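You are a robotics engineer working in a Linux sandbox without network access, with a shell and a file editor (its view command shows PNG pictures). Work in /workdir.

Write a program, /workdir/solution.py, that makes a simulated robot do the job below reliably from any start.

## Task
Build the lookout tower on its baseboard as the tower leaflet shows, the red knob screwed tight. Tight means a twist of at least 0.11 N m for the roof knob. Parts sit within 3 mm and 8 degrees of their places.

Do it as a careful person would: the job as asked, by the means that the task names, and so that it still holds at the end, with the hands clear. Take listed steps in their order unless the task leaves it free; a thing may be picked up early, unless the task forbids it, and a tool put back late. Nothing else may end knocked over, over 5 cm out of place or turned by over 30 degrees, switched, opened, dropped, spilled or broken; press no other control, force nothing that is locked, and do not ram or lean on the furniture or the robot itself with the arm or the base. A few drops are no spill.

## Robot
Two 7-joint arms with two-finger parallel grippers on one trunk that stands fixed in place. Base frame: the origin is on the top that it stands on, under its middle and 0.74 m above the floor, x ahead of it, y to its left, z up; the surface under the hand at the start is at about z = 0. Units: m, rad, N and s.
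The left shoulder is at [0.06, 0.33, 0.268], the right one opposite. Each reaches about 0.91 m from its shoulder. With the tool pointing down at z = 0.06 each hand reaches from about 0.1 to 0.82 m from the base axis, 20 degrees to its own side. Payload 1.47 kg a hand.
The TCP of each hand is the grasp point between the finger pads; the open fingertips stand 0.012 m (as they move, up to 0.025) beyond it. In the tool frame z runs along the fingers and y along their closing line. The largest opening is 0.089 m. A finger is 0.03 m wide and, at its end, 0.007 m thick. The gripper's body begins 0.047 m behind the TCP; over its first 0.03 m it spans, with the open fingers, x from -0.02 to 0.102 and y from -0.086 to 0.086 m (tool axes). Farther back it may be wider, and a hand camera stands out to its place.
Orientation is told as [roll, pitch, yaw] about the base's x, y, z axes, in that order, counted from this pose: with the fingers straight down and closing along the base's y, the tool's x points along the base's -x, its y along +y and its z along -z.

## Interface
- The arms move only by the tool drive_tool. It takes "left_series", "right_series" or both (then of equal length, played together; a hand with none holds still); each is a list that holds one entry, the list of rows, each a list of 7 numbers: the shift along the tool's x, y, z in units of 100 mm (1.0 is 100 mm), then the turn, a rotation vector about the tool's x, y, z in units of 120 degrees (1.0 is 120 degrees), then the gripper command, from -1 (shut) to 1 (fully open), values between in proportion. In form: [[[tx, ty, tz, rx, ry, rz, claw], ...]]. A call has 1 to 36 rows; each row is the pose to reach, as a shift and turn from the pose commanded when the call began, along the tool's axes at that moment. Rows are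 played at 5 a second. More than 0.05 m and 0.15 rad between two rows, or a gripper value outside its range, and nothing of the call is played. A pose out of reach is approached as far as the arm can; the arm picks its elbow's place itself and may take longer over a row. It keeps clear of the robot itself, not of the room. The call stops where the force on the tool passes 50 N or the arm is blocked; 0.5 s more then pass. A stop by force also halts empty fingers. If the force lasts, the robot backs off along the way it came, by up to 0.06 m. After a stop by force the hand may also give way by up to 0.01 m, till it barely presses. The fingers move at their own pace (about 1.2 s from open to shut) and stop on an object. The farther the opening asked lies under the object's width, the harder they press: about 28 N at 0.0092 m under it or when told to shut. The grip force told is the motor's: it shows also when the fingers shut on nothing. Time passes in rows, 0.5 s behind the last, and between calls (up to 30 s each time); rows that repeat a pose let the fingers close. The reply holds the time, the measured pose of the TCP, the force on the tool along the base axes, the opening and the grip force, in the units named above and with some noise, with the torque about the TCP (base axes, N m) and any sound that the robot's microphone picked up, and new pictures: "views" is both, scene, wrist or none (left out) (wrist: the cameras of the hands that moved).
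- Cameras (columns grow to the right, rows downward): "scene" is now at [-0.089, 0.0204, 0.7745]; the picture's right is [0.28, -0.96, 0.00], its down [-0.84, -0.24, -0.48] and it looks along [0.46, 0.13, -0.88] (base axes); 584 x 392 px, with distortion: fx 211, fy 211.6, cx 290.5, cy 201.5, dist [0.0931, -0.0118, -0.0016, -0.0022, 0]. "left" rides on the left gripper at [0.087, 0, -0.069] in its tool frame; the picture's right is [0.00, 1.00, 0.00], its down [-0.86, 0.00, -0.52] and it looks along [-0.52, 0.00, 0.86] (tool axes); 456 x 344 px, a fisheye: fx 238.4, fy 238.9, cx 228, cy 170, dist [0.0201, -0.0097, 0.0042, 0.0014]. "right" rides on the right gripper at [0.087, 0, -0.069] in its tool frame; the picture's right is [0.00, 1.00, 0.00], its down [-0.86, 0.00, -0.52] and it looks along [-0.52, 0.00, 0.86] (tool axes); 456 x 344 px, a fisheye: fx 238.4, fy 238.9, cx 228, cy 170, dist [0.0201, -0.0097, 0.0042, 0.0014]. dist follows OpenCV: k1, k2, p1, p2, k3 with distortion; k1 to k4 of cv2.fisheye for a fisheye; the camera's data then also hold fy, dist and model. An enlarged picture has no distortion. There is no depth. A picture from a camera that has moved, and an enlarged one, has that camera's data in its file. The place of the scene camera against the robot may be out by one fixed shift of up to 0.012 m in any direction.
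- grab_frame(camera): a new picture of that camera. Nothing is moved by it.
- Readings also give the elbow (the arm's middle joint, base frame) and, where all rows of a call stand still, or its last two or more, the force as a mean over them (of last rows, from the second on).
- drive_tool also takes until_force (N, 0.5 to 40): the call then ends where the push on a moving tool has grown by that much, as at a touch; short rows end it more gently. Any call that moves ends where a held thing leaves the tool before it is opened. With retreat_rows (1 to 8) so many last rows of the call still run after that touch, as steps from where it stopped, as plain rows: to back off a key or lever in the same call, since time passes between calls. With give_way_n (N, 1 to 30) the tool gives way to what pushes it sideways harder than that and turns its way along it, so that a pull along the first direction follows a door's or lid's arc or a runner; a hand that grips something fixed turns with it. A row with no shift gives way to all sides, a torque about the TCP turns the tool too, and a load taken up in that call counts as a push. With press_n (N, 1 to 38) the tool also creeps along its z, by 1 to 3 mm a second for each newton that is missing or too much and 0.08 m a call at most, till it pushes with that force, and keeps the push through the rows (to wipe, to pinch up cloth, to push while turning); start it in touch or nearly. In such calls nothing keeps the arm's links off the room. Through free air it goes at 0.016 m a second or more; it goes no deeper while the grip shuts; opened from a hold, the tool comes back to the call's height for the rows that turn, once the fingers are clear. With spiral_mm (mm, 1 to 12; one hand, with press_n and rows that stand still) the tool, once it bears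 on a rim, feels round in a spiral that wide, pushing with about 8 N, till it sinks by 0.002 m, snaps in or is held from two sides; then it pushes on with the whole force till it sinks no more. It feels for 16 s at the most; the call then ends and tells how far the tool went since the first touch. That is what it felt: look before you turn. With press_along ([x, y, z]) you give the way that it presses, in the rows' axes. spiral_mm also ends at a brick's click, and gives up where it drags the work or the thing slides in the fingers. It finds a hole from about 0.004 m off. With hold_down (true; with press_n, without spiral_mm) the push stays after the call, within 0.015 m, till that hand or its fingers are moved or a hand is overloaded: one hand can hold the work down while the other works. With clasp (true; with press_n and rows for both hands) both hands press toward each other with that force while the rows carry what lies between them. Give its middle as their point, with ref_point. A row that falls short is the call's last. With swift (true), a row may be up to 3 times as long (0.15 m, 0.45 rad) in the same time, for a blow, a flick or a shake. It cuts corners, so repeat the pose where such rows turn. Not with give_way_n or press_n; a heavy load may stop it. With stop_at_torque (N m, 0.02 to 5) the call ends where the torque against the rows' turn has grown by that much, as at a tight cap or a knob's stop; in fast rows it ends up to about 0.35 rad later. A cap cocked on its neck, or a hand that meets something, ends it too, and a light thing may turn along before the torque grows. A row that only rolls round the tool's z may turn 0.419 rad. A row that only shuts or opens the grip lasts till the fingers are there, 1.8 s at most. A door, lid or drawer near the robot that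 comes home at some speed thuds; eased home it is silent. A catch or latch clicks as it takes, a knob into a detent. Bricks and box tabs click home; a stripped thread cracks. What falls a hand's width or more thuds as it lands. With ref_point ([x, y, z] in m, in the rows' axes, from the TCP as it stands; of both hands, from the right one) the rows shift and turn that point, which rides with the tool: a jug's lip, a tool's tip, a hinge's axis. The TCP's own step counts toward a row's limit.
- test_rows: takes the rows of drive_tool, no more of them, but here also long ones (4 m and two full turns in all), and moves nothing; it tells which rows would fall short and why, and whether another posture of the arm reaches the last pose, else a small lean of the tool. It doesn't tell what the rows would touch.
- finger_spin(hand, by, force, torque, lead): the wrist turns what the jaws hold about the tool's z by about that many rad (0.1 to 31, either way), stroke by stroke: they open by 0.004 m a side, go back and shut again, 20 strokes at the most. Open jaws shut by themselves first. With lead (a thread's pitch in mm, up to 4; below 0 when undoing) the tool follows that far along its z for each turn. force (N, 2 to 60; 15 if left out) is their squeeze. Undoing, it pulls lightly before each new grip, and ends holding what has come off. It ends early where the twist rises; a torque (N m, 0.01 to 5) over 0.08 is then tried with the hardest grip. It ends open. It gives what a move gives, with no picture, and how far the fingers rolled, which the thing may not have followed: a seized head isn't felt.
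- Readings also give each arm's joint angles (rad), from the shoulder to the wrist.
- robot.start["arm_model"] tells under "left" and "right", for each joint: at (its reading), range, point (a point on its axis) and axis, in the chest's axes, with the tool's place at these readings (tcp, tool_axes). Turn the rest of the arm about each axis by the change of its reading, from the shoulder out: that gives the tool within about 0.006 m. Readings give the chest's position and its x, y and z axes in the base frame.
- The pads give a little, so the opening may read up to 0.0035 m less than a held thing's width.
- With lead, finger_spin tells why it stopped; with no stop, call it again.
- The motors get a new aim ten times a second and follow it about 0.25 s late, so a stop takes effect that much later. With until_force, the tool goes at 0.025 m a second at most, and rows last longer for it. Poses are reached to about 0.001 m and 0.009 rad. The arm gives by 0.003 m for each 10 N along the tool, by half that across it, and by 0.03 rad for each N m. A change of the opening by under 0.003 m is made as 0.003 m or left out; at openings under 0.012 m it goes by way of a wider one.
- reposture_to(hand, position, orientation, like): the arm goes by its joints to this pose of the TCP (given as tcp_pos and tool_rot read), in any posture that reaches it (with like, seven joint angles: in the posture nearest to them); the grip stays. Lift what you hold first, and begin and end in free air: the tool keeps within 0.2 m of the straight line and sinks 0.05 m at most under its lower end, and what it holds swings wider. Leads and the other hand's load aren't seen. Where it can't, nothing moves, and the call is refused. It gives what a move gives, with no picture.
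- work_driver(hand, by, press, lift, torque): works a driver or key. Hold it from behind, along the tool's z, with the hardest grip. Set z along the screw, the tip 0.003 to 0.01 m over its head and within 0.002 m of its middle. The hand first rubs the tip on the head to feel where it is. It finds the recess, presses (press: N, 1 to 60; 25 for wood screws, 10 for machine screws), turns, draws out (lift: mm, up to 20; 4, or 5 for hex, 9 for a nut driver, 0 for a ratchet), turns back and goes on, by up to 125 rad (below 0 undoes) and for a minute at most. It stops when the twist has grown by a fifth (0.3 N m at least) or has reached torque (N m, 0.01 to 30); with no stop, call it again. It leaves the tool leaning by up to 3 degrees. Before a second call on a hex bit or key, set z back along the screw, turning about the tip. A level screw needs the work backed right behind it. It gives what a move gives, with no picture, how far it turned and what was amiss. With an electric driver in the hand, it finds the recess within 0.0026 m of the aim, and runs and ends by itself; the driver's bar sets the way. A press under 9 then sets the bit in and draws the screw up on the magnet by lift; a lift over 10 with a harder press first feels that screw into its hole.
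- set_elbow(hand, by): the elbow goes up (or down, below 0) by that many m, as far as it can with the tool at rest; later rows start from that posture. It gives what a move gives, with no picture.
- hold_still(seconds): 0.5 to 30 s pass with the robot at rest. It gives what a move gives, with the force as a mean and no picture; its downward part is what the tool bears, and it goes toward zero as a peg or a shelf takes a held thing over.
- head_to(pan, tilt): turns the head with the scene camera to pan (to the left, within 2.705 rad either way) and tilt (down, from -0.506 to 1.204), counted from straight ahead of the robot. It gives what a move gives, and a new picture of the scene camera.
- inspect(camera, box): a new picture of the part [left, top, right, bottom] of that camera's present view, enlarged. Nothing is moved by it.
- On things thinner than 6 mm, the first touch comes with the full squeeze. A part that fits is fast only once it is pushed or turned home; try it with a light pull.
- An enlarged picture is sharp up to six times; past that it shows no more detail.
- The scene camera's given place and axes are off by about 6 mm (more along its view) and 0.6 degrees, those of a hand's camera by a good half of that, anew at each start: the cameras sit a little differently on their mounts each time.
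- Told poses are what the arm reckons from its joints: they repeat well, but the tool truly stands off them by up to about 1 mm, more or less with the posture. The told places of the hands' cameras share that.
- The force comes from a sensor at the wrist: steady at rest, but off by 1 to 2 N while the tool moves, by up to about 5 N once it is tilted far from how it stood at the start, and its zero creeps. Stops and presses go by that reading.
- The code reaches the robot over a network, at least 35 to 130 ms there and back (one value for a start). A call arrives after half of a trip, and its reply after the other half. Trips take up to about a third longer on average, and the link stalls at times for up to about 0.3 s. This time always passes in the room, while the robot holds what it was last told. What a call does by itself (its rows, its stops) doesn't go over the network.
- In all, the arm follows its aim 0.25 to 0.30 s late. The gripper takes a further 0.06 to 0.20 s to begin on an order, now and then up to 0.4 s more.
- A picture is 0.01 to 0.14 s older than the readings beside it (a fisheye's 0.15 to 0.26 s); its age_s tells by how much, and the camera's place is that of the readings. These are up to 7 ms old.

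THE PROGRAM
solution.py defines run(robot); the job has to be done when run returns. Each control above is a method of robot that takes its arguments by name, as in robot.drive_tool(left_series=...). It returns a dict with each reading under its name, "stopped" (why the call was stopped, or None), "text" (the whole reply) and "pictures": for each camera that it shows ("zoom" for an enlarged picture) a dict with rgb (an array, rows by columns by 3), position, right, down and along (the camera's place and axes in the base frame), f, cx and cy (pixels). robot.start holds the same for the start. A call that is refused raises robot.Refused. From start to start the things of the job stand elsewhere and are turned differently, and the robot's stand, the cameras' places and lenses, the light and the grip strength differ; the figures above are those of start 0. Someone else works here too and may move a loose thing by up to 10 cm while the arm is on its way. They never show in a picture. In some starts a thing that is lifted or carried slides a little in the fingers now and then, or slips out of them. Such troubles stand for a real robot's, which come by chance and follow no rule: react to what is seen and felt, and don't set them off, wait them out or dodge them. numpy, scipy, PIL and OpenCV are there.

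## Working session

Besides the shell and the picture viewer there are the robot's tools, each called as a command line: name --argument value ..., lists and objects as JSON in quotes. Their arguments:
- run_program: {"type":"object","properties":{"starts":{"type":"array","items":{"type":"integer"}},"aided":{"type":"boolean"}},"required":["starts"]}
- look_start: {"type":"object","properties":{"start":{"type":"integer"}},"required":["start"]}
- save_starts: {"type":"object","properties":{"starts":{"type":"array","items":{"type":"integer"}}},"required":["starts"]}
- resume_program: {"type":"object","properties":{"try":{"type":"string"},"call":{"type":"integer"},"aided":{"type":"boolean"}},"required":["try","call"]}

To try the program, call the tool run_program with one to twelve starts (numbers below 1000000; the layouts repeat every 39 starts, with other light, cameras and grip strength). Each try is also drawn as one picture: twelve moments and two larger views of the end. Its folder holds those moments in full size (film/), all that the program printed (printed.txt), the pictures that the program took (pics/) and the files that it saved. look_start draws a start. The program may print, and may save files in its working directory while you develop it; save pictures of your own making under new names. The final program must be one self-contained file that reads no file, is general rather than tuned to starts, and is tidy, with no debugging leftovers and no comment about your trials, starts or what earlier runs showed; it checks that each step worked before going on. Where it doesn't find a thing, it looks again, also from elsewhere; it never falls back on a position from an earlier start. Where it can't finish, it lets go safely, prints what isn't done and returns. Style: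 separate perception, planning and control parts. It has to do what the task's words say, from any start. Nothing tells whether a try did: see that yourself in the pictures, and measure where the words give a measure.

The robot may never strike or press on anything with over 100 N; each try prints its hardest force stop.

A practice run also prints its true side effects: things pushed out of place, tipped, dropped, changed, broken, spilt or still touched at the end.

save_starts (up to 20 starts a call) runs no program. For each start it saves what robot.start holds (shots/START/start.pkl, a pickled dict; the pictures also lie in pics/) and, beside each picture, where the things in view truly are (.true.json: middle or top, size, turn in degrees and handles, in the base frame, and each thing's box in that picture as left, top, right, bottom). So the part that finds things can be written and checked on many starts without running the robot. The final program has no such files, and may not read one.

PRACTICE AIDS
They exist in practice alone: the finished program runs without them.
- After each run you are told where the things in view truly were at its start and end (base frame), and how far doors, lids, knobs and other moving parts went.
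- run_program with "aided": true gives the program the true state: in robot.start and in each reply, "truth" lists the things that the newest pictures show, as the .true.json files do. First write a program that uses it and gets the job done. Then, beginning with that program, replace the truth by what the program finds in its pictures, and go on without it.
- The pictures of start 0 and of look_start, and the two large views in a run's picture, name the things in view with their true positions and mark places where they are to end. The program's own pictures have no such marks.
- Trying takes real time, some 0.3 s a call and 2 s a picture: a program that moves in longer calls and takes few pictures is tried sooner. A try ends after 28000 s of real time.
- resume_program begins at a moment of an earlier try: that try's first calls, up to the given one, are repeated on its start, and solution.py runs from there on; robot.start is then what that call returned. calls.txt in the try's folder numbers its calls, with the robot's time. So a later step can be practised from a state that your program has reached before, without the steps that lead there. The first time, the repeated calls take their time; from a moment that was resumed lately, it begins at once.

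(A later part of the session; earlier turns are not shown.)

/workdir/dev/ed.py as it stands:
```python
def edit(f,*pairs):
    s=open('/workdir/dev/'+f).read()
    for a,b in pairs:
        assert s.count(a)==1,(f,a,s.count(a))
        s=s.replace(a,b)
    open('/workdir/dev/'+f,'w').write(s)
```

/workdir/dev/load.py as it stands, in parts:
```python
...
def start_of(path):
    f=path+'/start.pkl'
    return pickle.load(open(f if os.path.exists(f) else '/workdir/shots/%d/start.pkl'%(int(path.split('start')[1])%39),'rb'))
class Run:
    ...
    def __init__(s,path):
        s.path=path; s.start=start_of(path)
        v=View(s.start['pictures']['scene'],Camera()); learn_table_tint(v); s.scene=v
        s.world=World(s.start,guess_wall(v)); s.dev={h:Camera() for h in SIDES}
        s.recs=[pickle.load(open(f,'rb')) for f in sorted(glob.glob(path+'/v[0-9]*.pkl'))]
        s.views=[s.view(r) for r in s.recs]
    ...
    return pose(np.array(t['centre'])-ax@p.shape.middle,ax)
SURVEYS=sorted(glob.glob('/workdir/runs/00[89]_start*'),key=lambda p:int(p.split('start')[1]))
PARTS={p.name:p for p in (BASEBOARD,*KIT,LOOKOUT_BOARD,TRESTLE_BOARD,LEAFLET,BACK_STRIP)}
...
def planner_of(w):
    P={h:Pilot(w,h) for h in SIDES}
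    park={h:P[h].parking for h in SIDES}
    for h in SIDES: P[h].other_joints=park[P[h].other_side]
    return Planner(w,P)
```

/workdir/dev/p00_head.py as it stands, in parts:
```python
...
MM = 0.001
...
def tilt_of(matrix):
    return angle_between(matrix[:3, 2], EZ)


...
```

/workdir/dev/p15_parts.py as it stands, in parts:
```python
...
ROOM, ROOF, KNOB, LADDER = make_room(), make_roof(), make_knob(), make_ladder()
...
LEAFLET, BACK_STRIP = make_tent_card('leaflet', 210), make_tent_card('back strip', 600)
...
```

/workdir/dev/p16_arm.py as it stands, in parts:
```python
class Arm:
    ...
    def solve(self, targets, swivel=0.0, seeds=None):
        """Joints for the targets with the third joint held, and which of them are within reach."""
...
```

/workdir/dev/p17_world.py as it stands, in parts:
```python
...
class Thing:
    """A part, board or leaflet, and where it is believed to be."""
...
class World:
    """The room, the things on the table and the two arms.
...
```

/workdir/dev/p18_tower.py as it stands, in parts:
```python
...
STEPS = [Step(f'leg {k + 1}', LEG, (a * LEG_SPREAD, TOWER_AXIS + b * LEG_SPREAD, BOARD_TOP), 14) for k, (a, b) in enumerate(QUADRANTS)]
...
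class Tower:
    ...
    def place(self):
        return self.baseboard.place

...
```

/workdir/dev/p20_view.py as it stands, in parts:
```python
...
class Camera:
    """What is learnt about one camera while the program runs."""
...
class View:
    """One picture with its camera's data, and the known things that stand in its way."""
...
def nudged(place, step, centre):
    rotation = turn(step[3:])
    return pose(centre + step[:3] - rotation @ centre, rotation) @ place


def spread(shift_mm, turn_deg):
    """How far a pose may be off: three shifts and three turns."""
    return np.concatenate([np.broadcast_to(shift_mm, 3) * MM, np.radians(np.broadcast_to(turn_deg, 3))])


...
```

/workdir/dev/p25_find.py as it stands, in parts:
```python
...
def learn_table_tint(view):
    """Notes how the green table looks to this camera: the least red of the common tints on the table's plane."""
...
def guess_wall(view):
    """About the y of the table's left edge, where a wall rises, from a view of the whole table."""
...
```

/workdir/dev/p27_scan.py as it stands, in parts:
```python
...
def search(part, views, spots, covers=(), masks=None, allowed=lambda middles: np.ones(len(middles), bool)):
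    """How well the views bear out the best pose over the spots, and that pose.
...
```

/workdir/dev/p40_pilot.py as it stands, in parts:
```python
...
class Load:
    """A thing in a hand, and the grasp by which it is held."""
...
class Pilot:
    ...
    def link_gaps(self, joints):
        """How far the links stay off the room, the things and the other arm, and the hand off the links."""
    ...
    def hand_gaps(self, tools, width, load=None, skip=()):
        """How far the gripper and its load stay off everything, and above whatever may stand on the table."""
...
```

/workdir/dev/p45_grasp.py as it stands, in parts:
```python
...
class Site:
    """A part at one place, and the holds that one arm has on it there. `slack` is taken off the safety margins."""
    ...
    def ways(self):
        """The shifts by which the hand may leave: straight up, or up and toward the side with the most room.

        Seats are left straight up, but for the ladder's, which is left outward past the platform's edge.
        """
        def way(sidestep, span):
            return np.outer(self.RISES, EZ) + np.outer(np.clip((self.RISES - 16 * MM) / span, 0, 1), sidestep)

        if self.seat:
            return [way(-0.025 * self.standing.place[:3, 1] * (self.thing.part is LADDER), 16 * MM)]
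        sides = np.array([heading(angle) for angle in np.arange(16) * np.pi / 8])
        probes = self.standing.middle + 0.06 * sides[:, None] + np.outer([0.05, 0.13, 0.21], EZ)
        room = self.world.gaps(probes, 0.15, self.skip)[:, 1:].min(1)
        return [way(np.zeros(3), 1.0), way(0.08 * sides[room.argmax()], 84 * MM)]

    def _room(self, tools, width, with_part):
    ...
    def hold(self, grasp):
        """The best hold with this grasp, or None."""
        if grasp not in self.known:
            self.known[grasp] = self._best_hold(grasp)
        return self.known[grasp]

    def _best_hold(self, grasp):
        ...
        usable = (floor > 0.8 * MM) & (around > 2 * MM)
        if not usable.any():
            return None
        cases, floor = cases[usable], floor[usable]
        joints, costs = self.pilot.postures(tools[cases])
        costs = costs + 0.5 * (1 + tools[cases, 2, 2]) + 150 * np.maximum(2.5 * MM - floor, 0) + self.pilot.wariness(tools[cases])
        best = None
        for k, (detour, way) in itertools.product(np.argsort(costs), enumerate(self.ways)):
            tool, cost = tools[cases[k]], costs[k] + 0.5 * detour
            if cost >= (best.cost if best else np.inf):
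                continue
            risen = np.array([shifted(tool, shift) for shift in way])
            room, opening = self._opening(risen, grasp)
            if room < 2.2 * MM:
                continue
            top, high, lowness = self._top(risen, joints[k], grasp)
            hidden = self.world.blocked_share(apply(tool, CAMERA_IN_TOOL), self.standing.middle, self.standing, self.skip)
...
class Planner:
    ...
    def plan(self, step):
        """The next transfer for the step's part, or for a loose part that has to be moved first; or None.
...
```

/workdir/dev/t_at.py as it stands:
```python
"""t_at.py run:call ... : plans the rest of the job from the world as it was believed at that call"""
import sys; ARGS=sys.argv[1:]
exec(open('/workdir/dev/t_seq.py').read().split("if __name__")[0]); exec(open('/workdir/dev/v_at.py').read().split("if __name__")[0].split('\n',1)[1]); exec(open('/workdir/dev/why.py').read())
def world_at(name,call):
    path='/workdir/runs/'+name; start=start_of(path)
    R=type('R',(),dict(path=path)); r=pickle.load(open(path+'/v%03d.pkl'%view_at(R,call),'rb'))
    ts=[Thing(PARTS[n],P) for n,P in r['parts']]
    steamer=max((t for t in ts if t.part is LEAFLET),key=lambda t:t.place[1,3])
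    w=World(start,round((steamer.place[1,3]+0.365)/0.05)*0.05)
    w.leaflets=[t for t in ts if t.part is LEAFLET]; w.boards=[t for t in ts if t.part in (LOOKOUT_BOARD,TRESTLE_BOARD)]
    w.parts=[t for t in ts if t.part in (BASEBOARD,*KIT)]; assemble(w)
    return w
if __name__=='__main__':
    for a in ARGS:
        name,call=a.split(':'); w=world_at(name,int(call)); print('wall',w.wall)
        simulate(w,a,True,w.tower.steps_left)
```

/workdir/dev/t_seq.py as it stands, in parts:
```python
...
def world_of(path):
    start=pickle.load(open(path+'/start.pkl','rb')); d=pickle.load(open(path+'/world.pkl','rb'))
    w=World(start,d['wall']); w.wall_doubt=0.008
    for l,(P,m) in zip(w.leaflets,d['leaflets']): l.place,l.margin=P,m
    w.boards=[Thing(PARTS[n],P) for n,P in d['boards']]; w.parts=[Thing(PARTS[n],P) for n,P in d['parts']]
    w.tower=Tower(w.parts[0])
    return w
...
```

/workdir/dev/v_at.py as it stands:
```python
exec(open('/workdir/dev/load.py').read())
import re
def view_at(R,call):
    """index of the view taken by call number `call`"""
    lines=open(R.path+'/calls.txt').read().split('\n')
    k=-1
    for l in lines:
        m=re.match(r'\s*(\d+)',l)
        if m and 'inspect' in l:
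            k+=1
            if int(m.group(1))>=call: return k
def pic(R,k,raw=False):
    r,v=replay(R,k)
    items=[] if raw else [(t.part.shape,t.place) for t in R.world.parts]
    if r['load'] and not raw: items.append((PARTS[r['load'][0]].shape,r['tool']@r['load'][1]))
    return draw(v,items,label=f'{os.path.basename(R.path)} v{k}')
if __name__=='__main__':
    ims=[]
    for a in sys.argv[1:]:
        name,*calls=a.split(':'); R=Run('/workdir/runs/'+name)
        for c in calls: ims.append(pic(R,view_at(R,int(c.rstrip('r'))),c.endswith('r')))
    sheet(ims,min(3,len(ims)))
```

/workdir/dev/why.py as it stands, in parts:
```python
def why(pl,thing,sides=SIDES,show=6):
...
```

View /tmp/m.png

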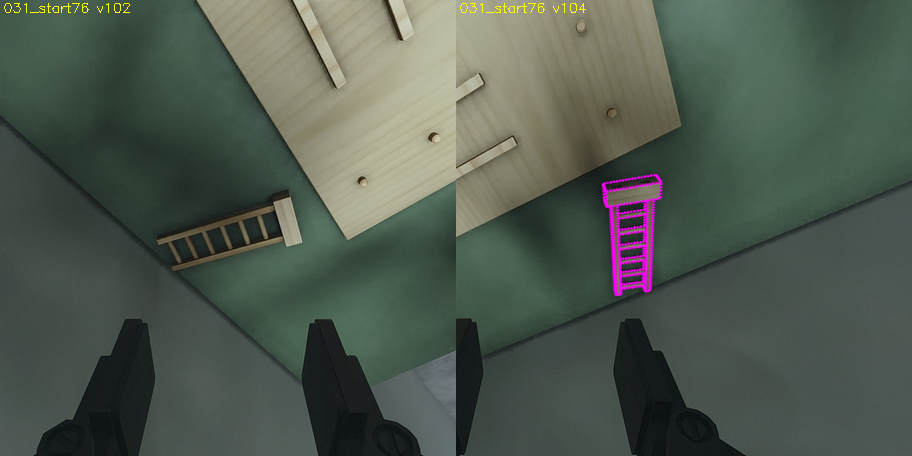

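```bash
cd /workdir; cat > /tmp/w.py <<'E'
import sys
exec(open('/workdir/dev/t_at.py').read().split("if __name__=='__main__':\n    for a in ARGS")[0])
np.set_printoptions(precision=2,suppress=True,linewidth=200)
w=world_at('031_start76',445); pl=planner_of(w); t=[t for t in w.loose if t.part is LADDER][0]
S=Site(pl.pilots['left'],t,t.place); print(S.ways[1][-1])
top=Site._top
def _top(self,risen,joints,grasp):
    load = Load(self.thing, grasp)
    postures, reached = self.pilot.arm.solve(risen, seeds=joints)
    L=self.pilot.link_gaps(postures)
    gaps = self.pilot.hand_gaps(risen, grasp.width, load, self.skip)
    print(grasp.width,risen[0,:3,0],joints); print(' reach',reached.astype(int)[:14],'links',(L.min(1)/MM).astype(int)[:14],L.argmin(1)[:14],'\n room',(gaps[:,:-1].min(1)/MM).astype(int)[:14])
    return top(self,risen,joints,grasp)
Site._top=_top
for g in LADDER.grasps: S.hold(g)
E
python3 /tmp/w.py
```

```text
[-0.   -0.08  0.32]
0.05 [ 0.35  0.94 -0.05] [-0.88 -0.27  0.    3.    0.02  0.46  0.33]
 reach [1 1 1 1 1 1 1 1 1 1 1 1 1 1] links [22 23 24 25 27 29 33 38 38 36 30 26 22 19] [5 5 5 5 5 5 5 5 5 0 0 0 0 0] 
 room [0 0 0 0 0 0 0 0 0 0 0 0 0 0]
0.05 [ 0.35  0.94 -0.05] [-0.88 -0.27  0.    3.    0.02  0.46  0.33]
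 reach [1 1 1 1 1 1 0 0 0 0 1 1 1 1] links [22 23 24 20 16 13  9  7  7 10 20 31 41 43] [5 5 5 5 5 5 5 5 5 5 5 5 5 0] 
 room [ 0  0  0  6 14 22 33 47 55 46 45 45 44 44]
0.05 [-0.35 -0.94  0.05] [-0.88 -0.27  0.    3.    0.02  0.46 -2.81]
 reach [1 1 1 1 1 1 1 1 1 1 1 1 1 1] links [22 23 24 25 27 29 33 38 38 36 30 26 22 19] [5 5 5 5 5 5 5 5 5 0 0 0 0 0] 
 room [0 0 0 0 0 0 0 0 0 0 0 0 0 0]
0.05 [-0.35 -0.94  0.05] [-0.88 -0.27  0.    3.    0.02  0.46 -2.81]
 reach [1 1 1 1 1 1 0 0 0 0 1 1 1 1] links [22 23 24 20 16 13  9  7  7 10 20 31 41 43] [5 5 5 5 5 5 5 5 5 5 5 5 5 0] 
 room [ 0  0  0  6 14 22 33 40 35 26 21 17 16 16]
```

```bash
cd /workdir; cat dev/t_rand.py; cat dev/t_roll.py; sed -n 1,60p dev/t_seq.py
```

```text
exec(open('/workdir/dev/t_seq.py').read().split("if __name__")[0]); exec(open('/workdir/dev/why.py').read())
rng=np.random.default_rng(int(sys.argv[1]))
STABLE={LEG:(0,90),FRAME:(0,),PLATFORM:(0,116),ROOM:(0,90,180),ROOF:(0,131,180),KNOB:(81,81,135,0,180),LADDER:(0,92)}
want=sys.argv[2].split(',')
for n in range(int(sys.argv[3])):
    path=SURVEYS[rng.integers(len(SURVEYS))]; w=world_of(path)
    step=[s for s in STEPS if s.label.replace(' ','').startswith(want[n%len(want)])][-1]
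    for st in STEPS[:STEPS.index(step)]:
        t=[t for t in w.loose if t.part is st.part][0]; t.place=w.tower.seat(st); w.tower.built[st]=t
    t=[t for t in w.loose if t.part is step.part][0]; home=t.middle
    tilt=rng.choice(STABLE[t.part][(t.part in (ROOF,ROOM,PLATFORM,LEG) and len(sys.argv)>4):])
    while True:
        spot=home+heading(rng.uniform(0,7))*0.12*rng.uniform()**.5; spot[2]=w.level_at(spot)
        P=t.part.resting(spot,rng.uniform(0,7),tilt); sk=apply(P,t.part.shape.skin)
        if w.gaps(sk[None],0.0,[t])[0,1:].min()>0.001 and np.ptp(w.level_at(sk))==0: break
    t.place=P
    simulate(w,f"{path.split('start')[1]} {step.label} {t.middle[:2].round(2)} edge {w.table_edge:.2f} t{tilt} z{P[:2,2].round(1)}",True,[step])
    if step not in w.tower.built: why(planner_of(w),t,show=0)
"""t_roll.py seed n : a leg dropped near the rack or on the way, rolled until it meets something"""
import sys; ARGS=sys.argv[1:]; sys.argv=sys.argv[:1]
exec(open('/workdir/dev/t_seq.py').read().split("if __name__")[0]); exec(open('/workdir/dev/why.py').read())
rng=np.random.default_rng(int(ARGS[0]))
def blocked(w,t,P):
    sk=apply(P,t.part.shape.skin)
    col=min(np.linalg.norm(sk[:,:2]-a.shoulder[:2],axis=1).min()-0.063 for a in w.arms.values())
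    pole=np.linalg.norm(sk[:,:2],axis=1).min()-0.05
    return min(col,pole,w.wall-sk[:,1].max(),w.thing_gaps(sk,0.0,[t]).min(),w.floor_gaps(sk+EZ*0.001,0.0).min()+0.0005)<0
def scene(rng):
    path=SURVEYS[rng.integers(len(SURVEYS))]; w=world_of(path)
    legs=[t for t in w.loose if t.part is LEG]; rng.shuffle(legs)
    t=legs[0]; home=t.middle
    for st,l in zip(STEPS[:3],legs[1:]): l.place=w.tower.seat(st); w.tower.built[st]=l
    def rest(spot,yaw):
        P=LEG.resting(spot*[1,1,0],yaw,90); return shifted(P,EZ*w.level_at(apply(P,np.outer([0.005,0.024,0.045],EZ))).max())
    while True:
        drop=home+(w.tower.place[:3,3]-home)*max(0,rng.uniform(-1,1)); yaw=rng.uniform(0,7)
        spot=drop+heading(yaw-np.pi/2)*rng.uniform(0,0.08)+rng.normal(0,0.015,3)
        if not blocked(w,t,rest(spot,yaw)): break
    d=heading(yaw)*rng.choice([-1,1]); P=rest(spot,yaw)
    for k in range(int(rng.exponential(0.07)/0.002)):
        Q=rest(spot+d*0.002,yaw)
        if blocked(w,t,Q) or Q[2,3]>P[2,3]+1e-4 or Q[0,3]<-0.03: break
        spot,P=spot+d*0.002,Q
    t.place=P
    return path,w,t
if __name__=='__main__':
  for n in range(int(ARGS[1])):
    path,w,t=scene(rng)
    if len(ARGS)>2 and str(n) not in ARGS[2:]: continue
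    pl=planner_of(w); t0=time.time(); tr=pl.plan(STEPS[3])
    r=np.linalg.norm(apply(t.place,np.outer([0,0.115],EZ))[:,:2]-w.arms['left'].shoulder[:2],axis=1)
    print(n,path.split('start')[1],t.middle.round(3),t.place[:2,2].round(1),'r',r.round(2),'wall',round(w.wall-t.middle[1],2),describe(tr) if tr else 'NOPLAN',f'{time.time()-t0:.0f}s',flush=True)
    if not tr: why(pl,t,show=0)
exec(open('/workdir/dev/load.py').read())
def world_of(path):
    start=pickle.load(open(path+'/start.pkl','rb')); d=pickle.load(open(path+'/world.pkl','rb'))
    w=World(start,d['wall']); w.wall_doubt=0.008
    for l,(P,m) in zip(w.leaflets,d['leaflets']): l.place,l.margin=P,m
    w.boards=[Thing(PARTS[n],P) for n,P in d['boards']]; w.parts=[Thing(PARTS[n],P) for n,P in d['parts']]
    w.tower=Tower(w.parts[0])
    return w
def simulate(w,label,verbose=True,steps=STEPS):
    pl=planner_of(w); out=[]; t0=time.time()
    for step in steps:
        for k in range(6):
            t1=time.time(); tr=pl.plan(step)
            if tr is None: out.append(f'{step.label} NOPLAN {time.time()-t1:.0f}s'); break
            d=describe(tr)+(f' {time.time()-t1:.0f}s' if time.time()-t1>3 else '')
            if verbose or tr.cost>2 or not tr.final: out.append(d)
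            tr.thing.place=tr.put.place
            if tr.final: w.tower.built[step]=tr.thing; break
        else: out.append('LOOP')
    print(label,f'{time.time()-t0:.0f}s',' | '.join(out),flush=True)
if __name__=='__main__':
    for path in SURVEYS:
        if len(sys.argv)>1 and path.split('start')[1] not in sys.argv[1:]: continue
        simulate(world_of(path),path.split('start')[1],len(sys.argv)==2)
```

```bash
cd /workdir/dev; python3 - <<'E'
from ed import edit
edit('p45_grasp.py',
('''        return [way(np.zeros(3), 1.0), way(0.08 * sides[room.argmax()], 84 * MM)]
''','''        sidesteps = [length * sides[(room.argmax() + k) % 16] for length, k in ((0, 0), (0.08, 0), (0.04, 0), (0.06, -2), (0.06, 2))]
        return [way(sidestep, 84 * MM) for sidestep in sidesteps]
'''),
("costs[k] + 0.5 * detour","costs[k] + 0.5 * np.sqrt(detour)"))
edit('t_seq.py',("    for l,(P,m) in zip(w.leaflets,d['leaflets']): l.place,l.margin=P,m\n","    w.leaflets=[Thing(LEAFLET,P,m) for P,m in d['leaflets']]\n"))
E
cat > t_noise.py <<'E'
"""t_noise.py seed half : every layout with noise on the poses; prints the plans that need more than usual"""
import sys; ARGS=sys.argv[1:]; sys.argv=sys.argv[:1]
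exec(open('/workdir/dev/t_seq.py').read().split("if __name__")[0]); exec(open('/workdir/dev/why.py').read())
def noisy(path,seed):
    w=world_of(path); rng=np.random.default_rng([seed,int(path.split('start')[1])])
    w.wall+=rng.normal(0,0.002)
    for t in w.loose:
        lying=tilt_of(t.place)>0.03
        t.place=nudged(t.place,rng.normal(0,1,6)*spread((1,1,0.5*lying),(0.7*lying,0.7*lying,1)),t.middle)
    return w
if __name__=='__main__':
  for seed in map(int,ARGS[0].split(',')):
    for path in SURVEYS[int(ARGS[1])::2]:
        w=noisy(path,seed); pl=planner_of(w); t0=time.time(); out=[]
        for step in STEPS:
            for k in range(7):
                tr=pl.plan(step)
                if tr is None: out.append(f'{step.label} NOPLAN'); break
                tr.thing.place=tr.put.place
                if tr.final: w.tower.built[step]=tr.thing; break
            if k>1: out.append(f'{step.label} x{k+1}')
        print(seed,path.split('start')[1],f'{time.time()-t0:.0f}s',*out,flush=True)
E
cd ..; ls runs/008*/world.pkl runs/009*/world.pkl | wc -l; export OMP_NUM_THREADS=1 OPENBLAS_NUM_THREADS=1; (python3 dev/t_noise.py 1,2,3 0 > /tmp/a.txt 2>&1 &  python3 dev/t_noise.py 1,2,3 1 > /tmp/b.txt 2>&1; wait); cat /tmp/a.txt /tmp/b.txt | awk 'NF>3'; cat /tmp/a.txt /tmp/b.txt | wc -l
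```

```text
14
Still running in the background as job /tmp/bash_jobs.1000/81df7a0eccf3 (pid 5041).
```

```bash
cd /workdir; kill -- -$(cat /tmp/bash_jobs.1000/81df7a0eccf3/pid); cat /tmp/a.txt /tmp/b.txt | awk 'NF>3'; cat /tmp/a.txt /tmp/b.txt | wc -l; ls -d runs/00[89]* | wc -l; cat > dev/mk_worlds.py <<'E'
"""saves the world as believed at the first transfer of the latest run of each layout"""
import sys; sys.argv=sys.argv[:1]
exec(open('/workdir/dev/t_at.py').read().split("if __name__=='__main__':\n    for a in ARGS")[0])
done={}
for path in sorted(glob.glob('/workdir/runs/0[2-9]*_start*'),reverse=True):
    L=int(path.split('start')[1])%39
    if L in done or not os.path.exists(path+'/v030.pkl'): continue
    m=re.search(r'#(\d+) transfer',open(path+'/log.txt').read())
    w=world_at(os.path.basename(path),int(m.group(1))+1); done[L]=path
    out=f'/workdir/dev/worlds/w_start{L}'; os.makedirs(out,exist_ok=True)
    pickle.dump(dict(wall=w.wall,leaflets=[(l.place,l.margin) for l in w.leaflets],boards=[(t.part.name,t.place) for t in w.boards],parts=[(t.part.name,t.place) for t in w.parts]),open(out+'/world.pkl','wb'))
    if len(w.parts)!=11 or len(w.boards)!=2: print('odd',path,len(w.parts),len(w.boards))
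print(sorted(set(range(39))-set(done)))
E
python3 dev/mk_worlds.py; cd dev; python3 - <<'E'
from ed import edit
edit('load.py',("glob.glob('/workdir/runs/00[89]_start*')","glob.glob('/workdir/dev/worlds/w_start*')"))
edit('t_seq.py',("start=pickle.load(open(path+'/start.pkl','rb'))","start=start_of(path)"))
E
```

```text
1 0 59s knob x3
1 11 52s knob x3
1 21 39s knob x3
1 30 53s knob x3
2 0 56s knob x3
2 11 48s knob x3
2 21 43s knob x3
3 0 58s knob x3
1 1 9s knob NOPLAN
1 12 39s knob x3
1 29 31s knob x3
22
14Traceback (most recent call last):
  File "/workdir/dev/mk_worlds.py", line 9, in <module>
    w=world_at(os.path.basename(path),int(m.group(1))+1); done[L]=path
  File "<string>", line 8, in world_at
ValueError: max() iterable argument is empty
```

```bash
cd /workdir; export OMP_NUM_THREADS=1 OPENBLAS_NUM_THREADS=1; (python3 dev/t_noise.py 1,2,3 0 > /tmp/a.txt 2>&1 &  python3 dev/t_noise.py 1,2,3 1 > /tmp/b.txt 2>&1; wait); cat /tmp/a.txt /tmp/b.txt | awk 'NF>3'; cat /tmp/a.txt /tmp/b.txt | wc -l
```

```text
Still running in the background as job /tmp/bash_jobs.1000/acde3e175c59 (pid 5091).
```

```bash
cd /workdir; kill -- -$(cat /tmp/bash_jobs.1000/acde3e175c59/pid); cat /tmp/a.txt /tmp/b.txt | awk 'NF>3' | grep -v 'knob x3$'; cat /tmp/a.txt /tmp/b.txt | wc -l; cd dev; python3 - <<'E'
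from ed import edit
edit('t_at.py',("""    steamer=max((t for t in ts if t.part is LEAFLET),key=lambda t:t.place[1,3])
    w=World(start,round((steamer.place[1,3]+0.365)/0.05)*0.05)
    w.leaflets=[t for t in ts if t.part is LEAFLET]""","""    scene=View(start['pictures']['scene'],Camera()); learn_table_tint(scene)
    wall=max([t.place[1,3]+0.365 for t in ts if t.part is LEAFLET],default=guess_wall(scene))
    if abs(wall-guess_wall(scene))>0.035: wall=guess_wall(scene)
    w=World(start,round(wall/0.05)*0.05)
    w.leaflets=[t for t in ts if t.part in (LEAFLET,BACK_STRIP)]"""))
E
cd ..; python3 dev/mk_worlds.py; grep ' leaflet ' runs/031_start67/log.txt | cut -c1-120; python3 dev/v_at.py 031_start67:59r:62r:65r:68r
```

```text
1 37 71s ladder x3
2 37 63s ladder x3
17
[]
#56 leaflet 0.7 (array([ 0.6066, -0.1182,  0.0005]), np.float64(-0.5815531931692741))
#56 leaflet 0.73 (array([0.6052, 0.2509, 0.0009]), np.float64(0.2260670792760546))
#68 leaflet 0.59 (array([ 0.6032, -0.0371, -0.    ]), np.float64(0.43416692333175405))
#68 leaflet 0.57 (array([ 0.6074,  0.2431, -0.0003]), np.float64(-0.07504141355075825))
```

View /tmp/m.png

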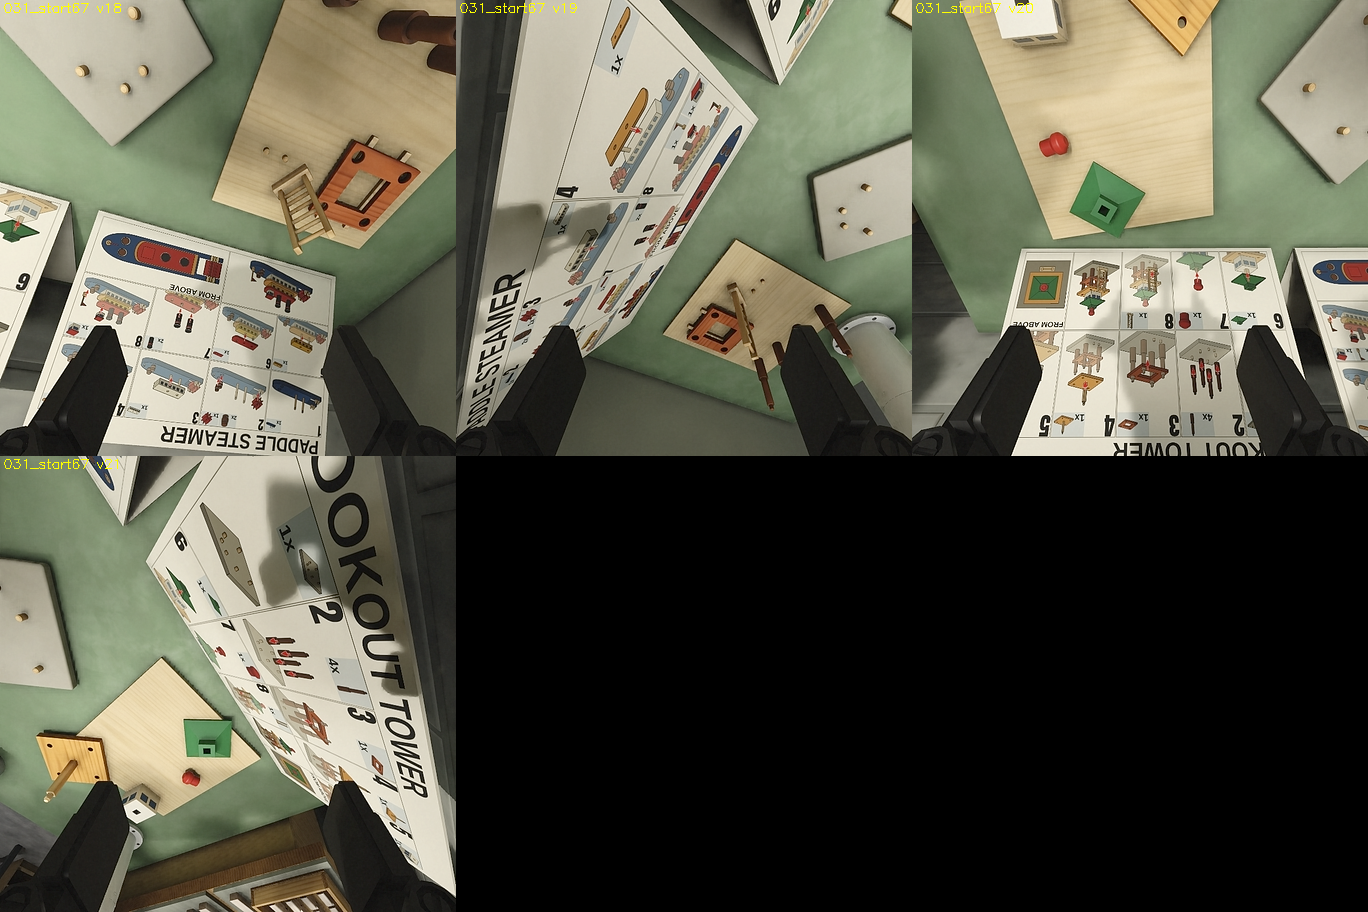

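```bash
cd /workdir; ls dev; cat build.sh; wc -l dev/p*.py solution.py; ps aux | grep python | head
```

```text
calib.pkl
devlog.py
digest.sh
ed.py
ex1.py
ex2.py
ex3.py
ex4.py
ex5.py
ex6.py
ex_base.py
grip.py
load.py
m_bias.py
m_hand.py
m_knob.py
m_knob2.py
m_knob3.py
m_leg.py
m_self.py
m_self2.py
m_survey.py
m_unscrew.py
measure.py
measure2.py
measure3.py
measure4.py
mk_start.py
mk_worlds.py
mont.py
mount38.pkl
mount38L.pkl
mount38R.pkl
p00_head.py
p10_shape.py
p15_parts.py
p16_arm.py
p17_world.py
p18_tower.py
p20_view.py
p25_find.py
p27_scan.py
p30_stock.py
p40_pilot.py
p45_grasp.py
p60_hand.py
p70_job.py
show.sh
t1.py
t28.py
t_at.py
t_false.py
t_false1.py
t_find.py
t_leaf.py
t_noise.py
t_other.py
t_plan.py
t_rand.py
t_roll.py
t_self.py
t_self2.py
t_self3.py
t_seq.py
t_table.py
t_tint.py
t_top.py
t_wall.py
t_world.py
top.py
v_at.py
why.py
worlds
#!/bin/bash
# ./build.sh final | ./build.sh dev [main file]
cd /workdir
if [ "$1" = final ]; then cat dev/p[0-9]*.py | grep -v '^ *note(' > solution.py
else cat dev/p[0-9]*.py dev/devlog.py ${@:2} > solution.py; fi
python3 -c "import ast;ast.parse(open('/workdir/solution.py').read())" && wc -l solution.py
   113 dev/p00_head.py
   199 dev/p10_shape.py
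   248 dev/p15_parts.py
    93 dev/p16_arm.py
   155 dev/p17_world.py
    64 dev/p18_tower.py
   275 dev/p20_view.py
    30 dev/p25_find.py
   168 dev/p27_scan.py
   212 dev/p30_stock.py
   196 dev/p40_pilot.py
   283 dev/p45_grasp.py
   248 dev/p60_hand.py
   424 dev/p70_job.py
  2768 solution.py
  5476 total
agent     5153  0.0  0.0   4320  2644 ?        S    09:43   0:00 grep python
```

```bash
cd /workdir; grep -n "leaflet" dev/p*.py | head -60
```

```text
dev/p15_parts.py:246:LEAFLET, BACK_STRIP = make_tent_card('leaflet', 210), make_tent_card('back strip', 600)
dev/p17_world.py:8:    """A part, board or leaflet, and where it is believed to be."""
dev/p17_world.py:37:    The whole back strip of the table is kept clear of until the leaflets that stand there have been measured.
dev/p17_world.py:48:        self.leaflets = [Thing(BACK_STRIP, pose((self.BACK_WALL - 0.125, wall - self.TABLE_WIDTH / 2, 0)), 0.012)]
dev/p17_world.py:60:        return self.leaflets + self.boards + self.parts
dev/p17_world.py:124:        for thing in self.leaflets + self.parts:
dev/p17_world.py:131:        return [thing.cover for thing in self.leaflets + self.parts
dev/p27_scan.py:155:def centre_leaflet(views, place):
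dev/p27_scan.py:156:    """Slides a leaflet along its foot until its white margin ends where the views show it."""
dev/p30_stock.py:38:    def find_leaflets(self, views):
dev/p30_stock.py:39:        """Measures the two leaflets that stand side by side before the back wall; tells whether both were seen."""
dev/p30_stock.py:45:            note('leaflet', round(sureness, 2), place is not None and (place[:3, 3], np.degrees(yaw_of(place))))
dev/p30_stock.py:47:                places.append(centre_leaflet(views, place))
dev/p30_stock.py:50:        world.leaflets = [Thing(LEAFLET, place, 0.002) for place in places]
dev/p30_stock.py:73:        covers = [thing.cover for thing in known + world.leaflets]
dev/p30_stock.py:76:        near = spots[world.thing_gaps(spots, 0.0, [*alike, *world.leaflets, world.tower.baseboard]) < 0.025]
dev/p45_grasp.py:176:                for other in world.parts + world.leaflets if other is not thing]
dev/p70_job.py:56:        if not self.stock.find_leaflets(views):
dev/p70_job.py:58:            self.stock.find_leaflets([view for foot in feet for view in self.views_of(foot, 0.3, 0.42, (0.5, 0.7), 2)])
```

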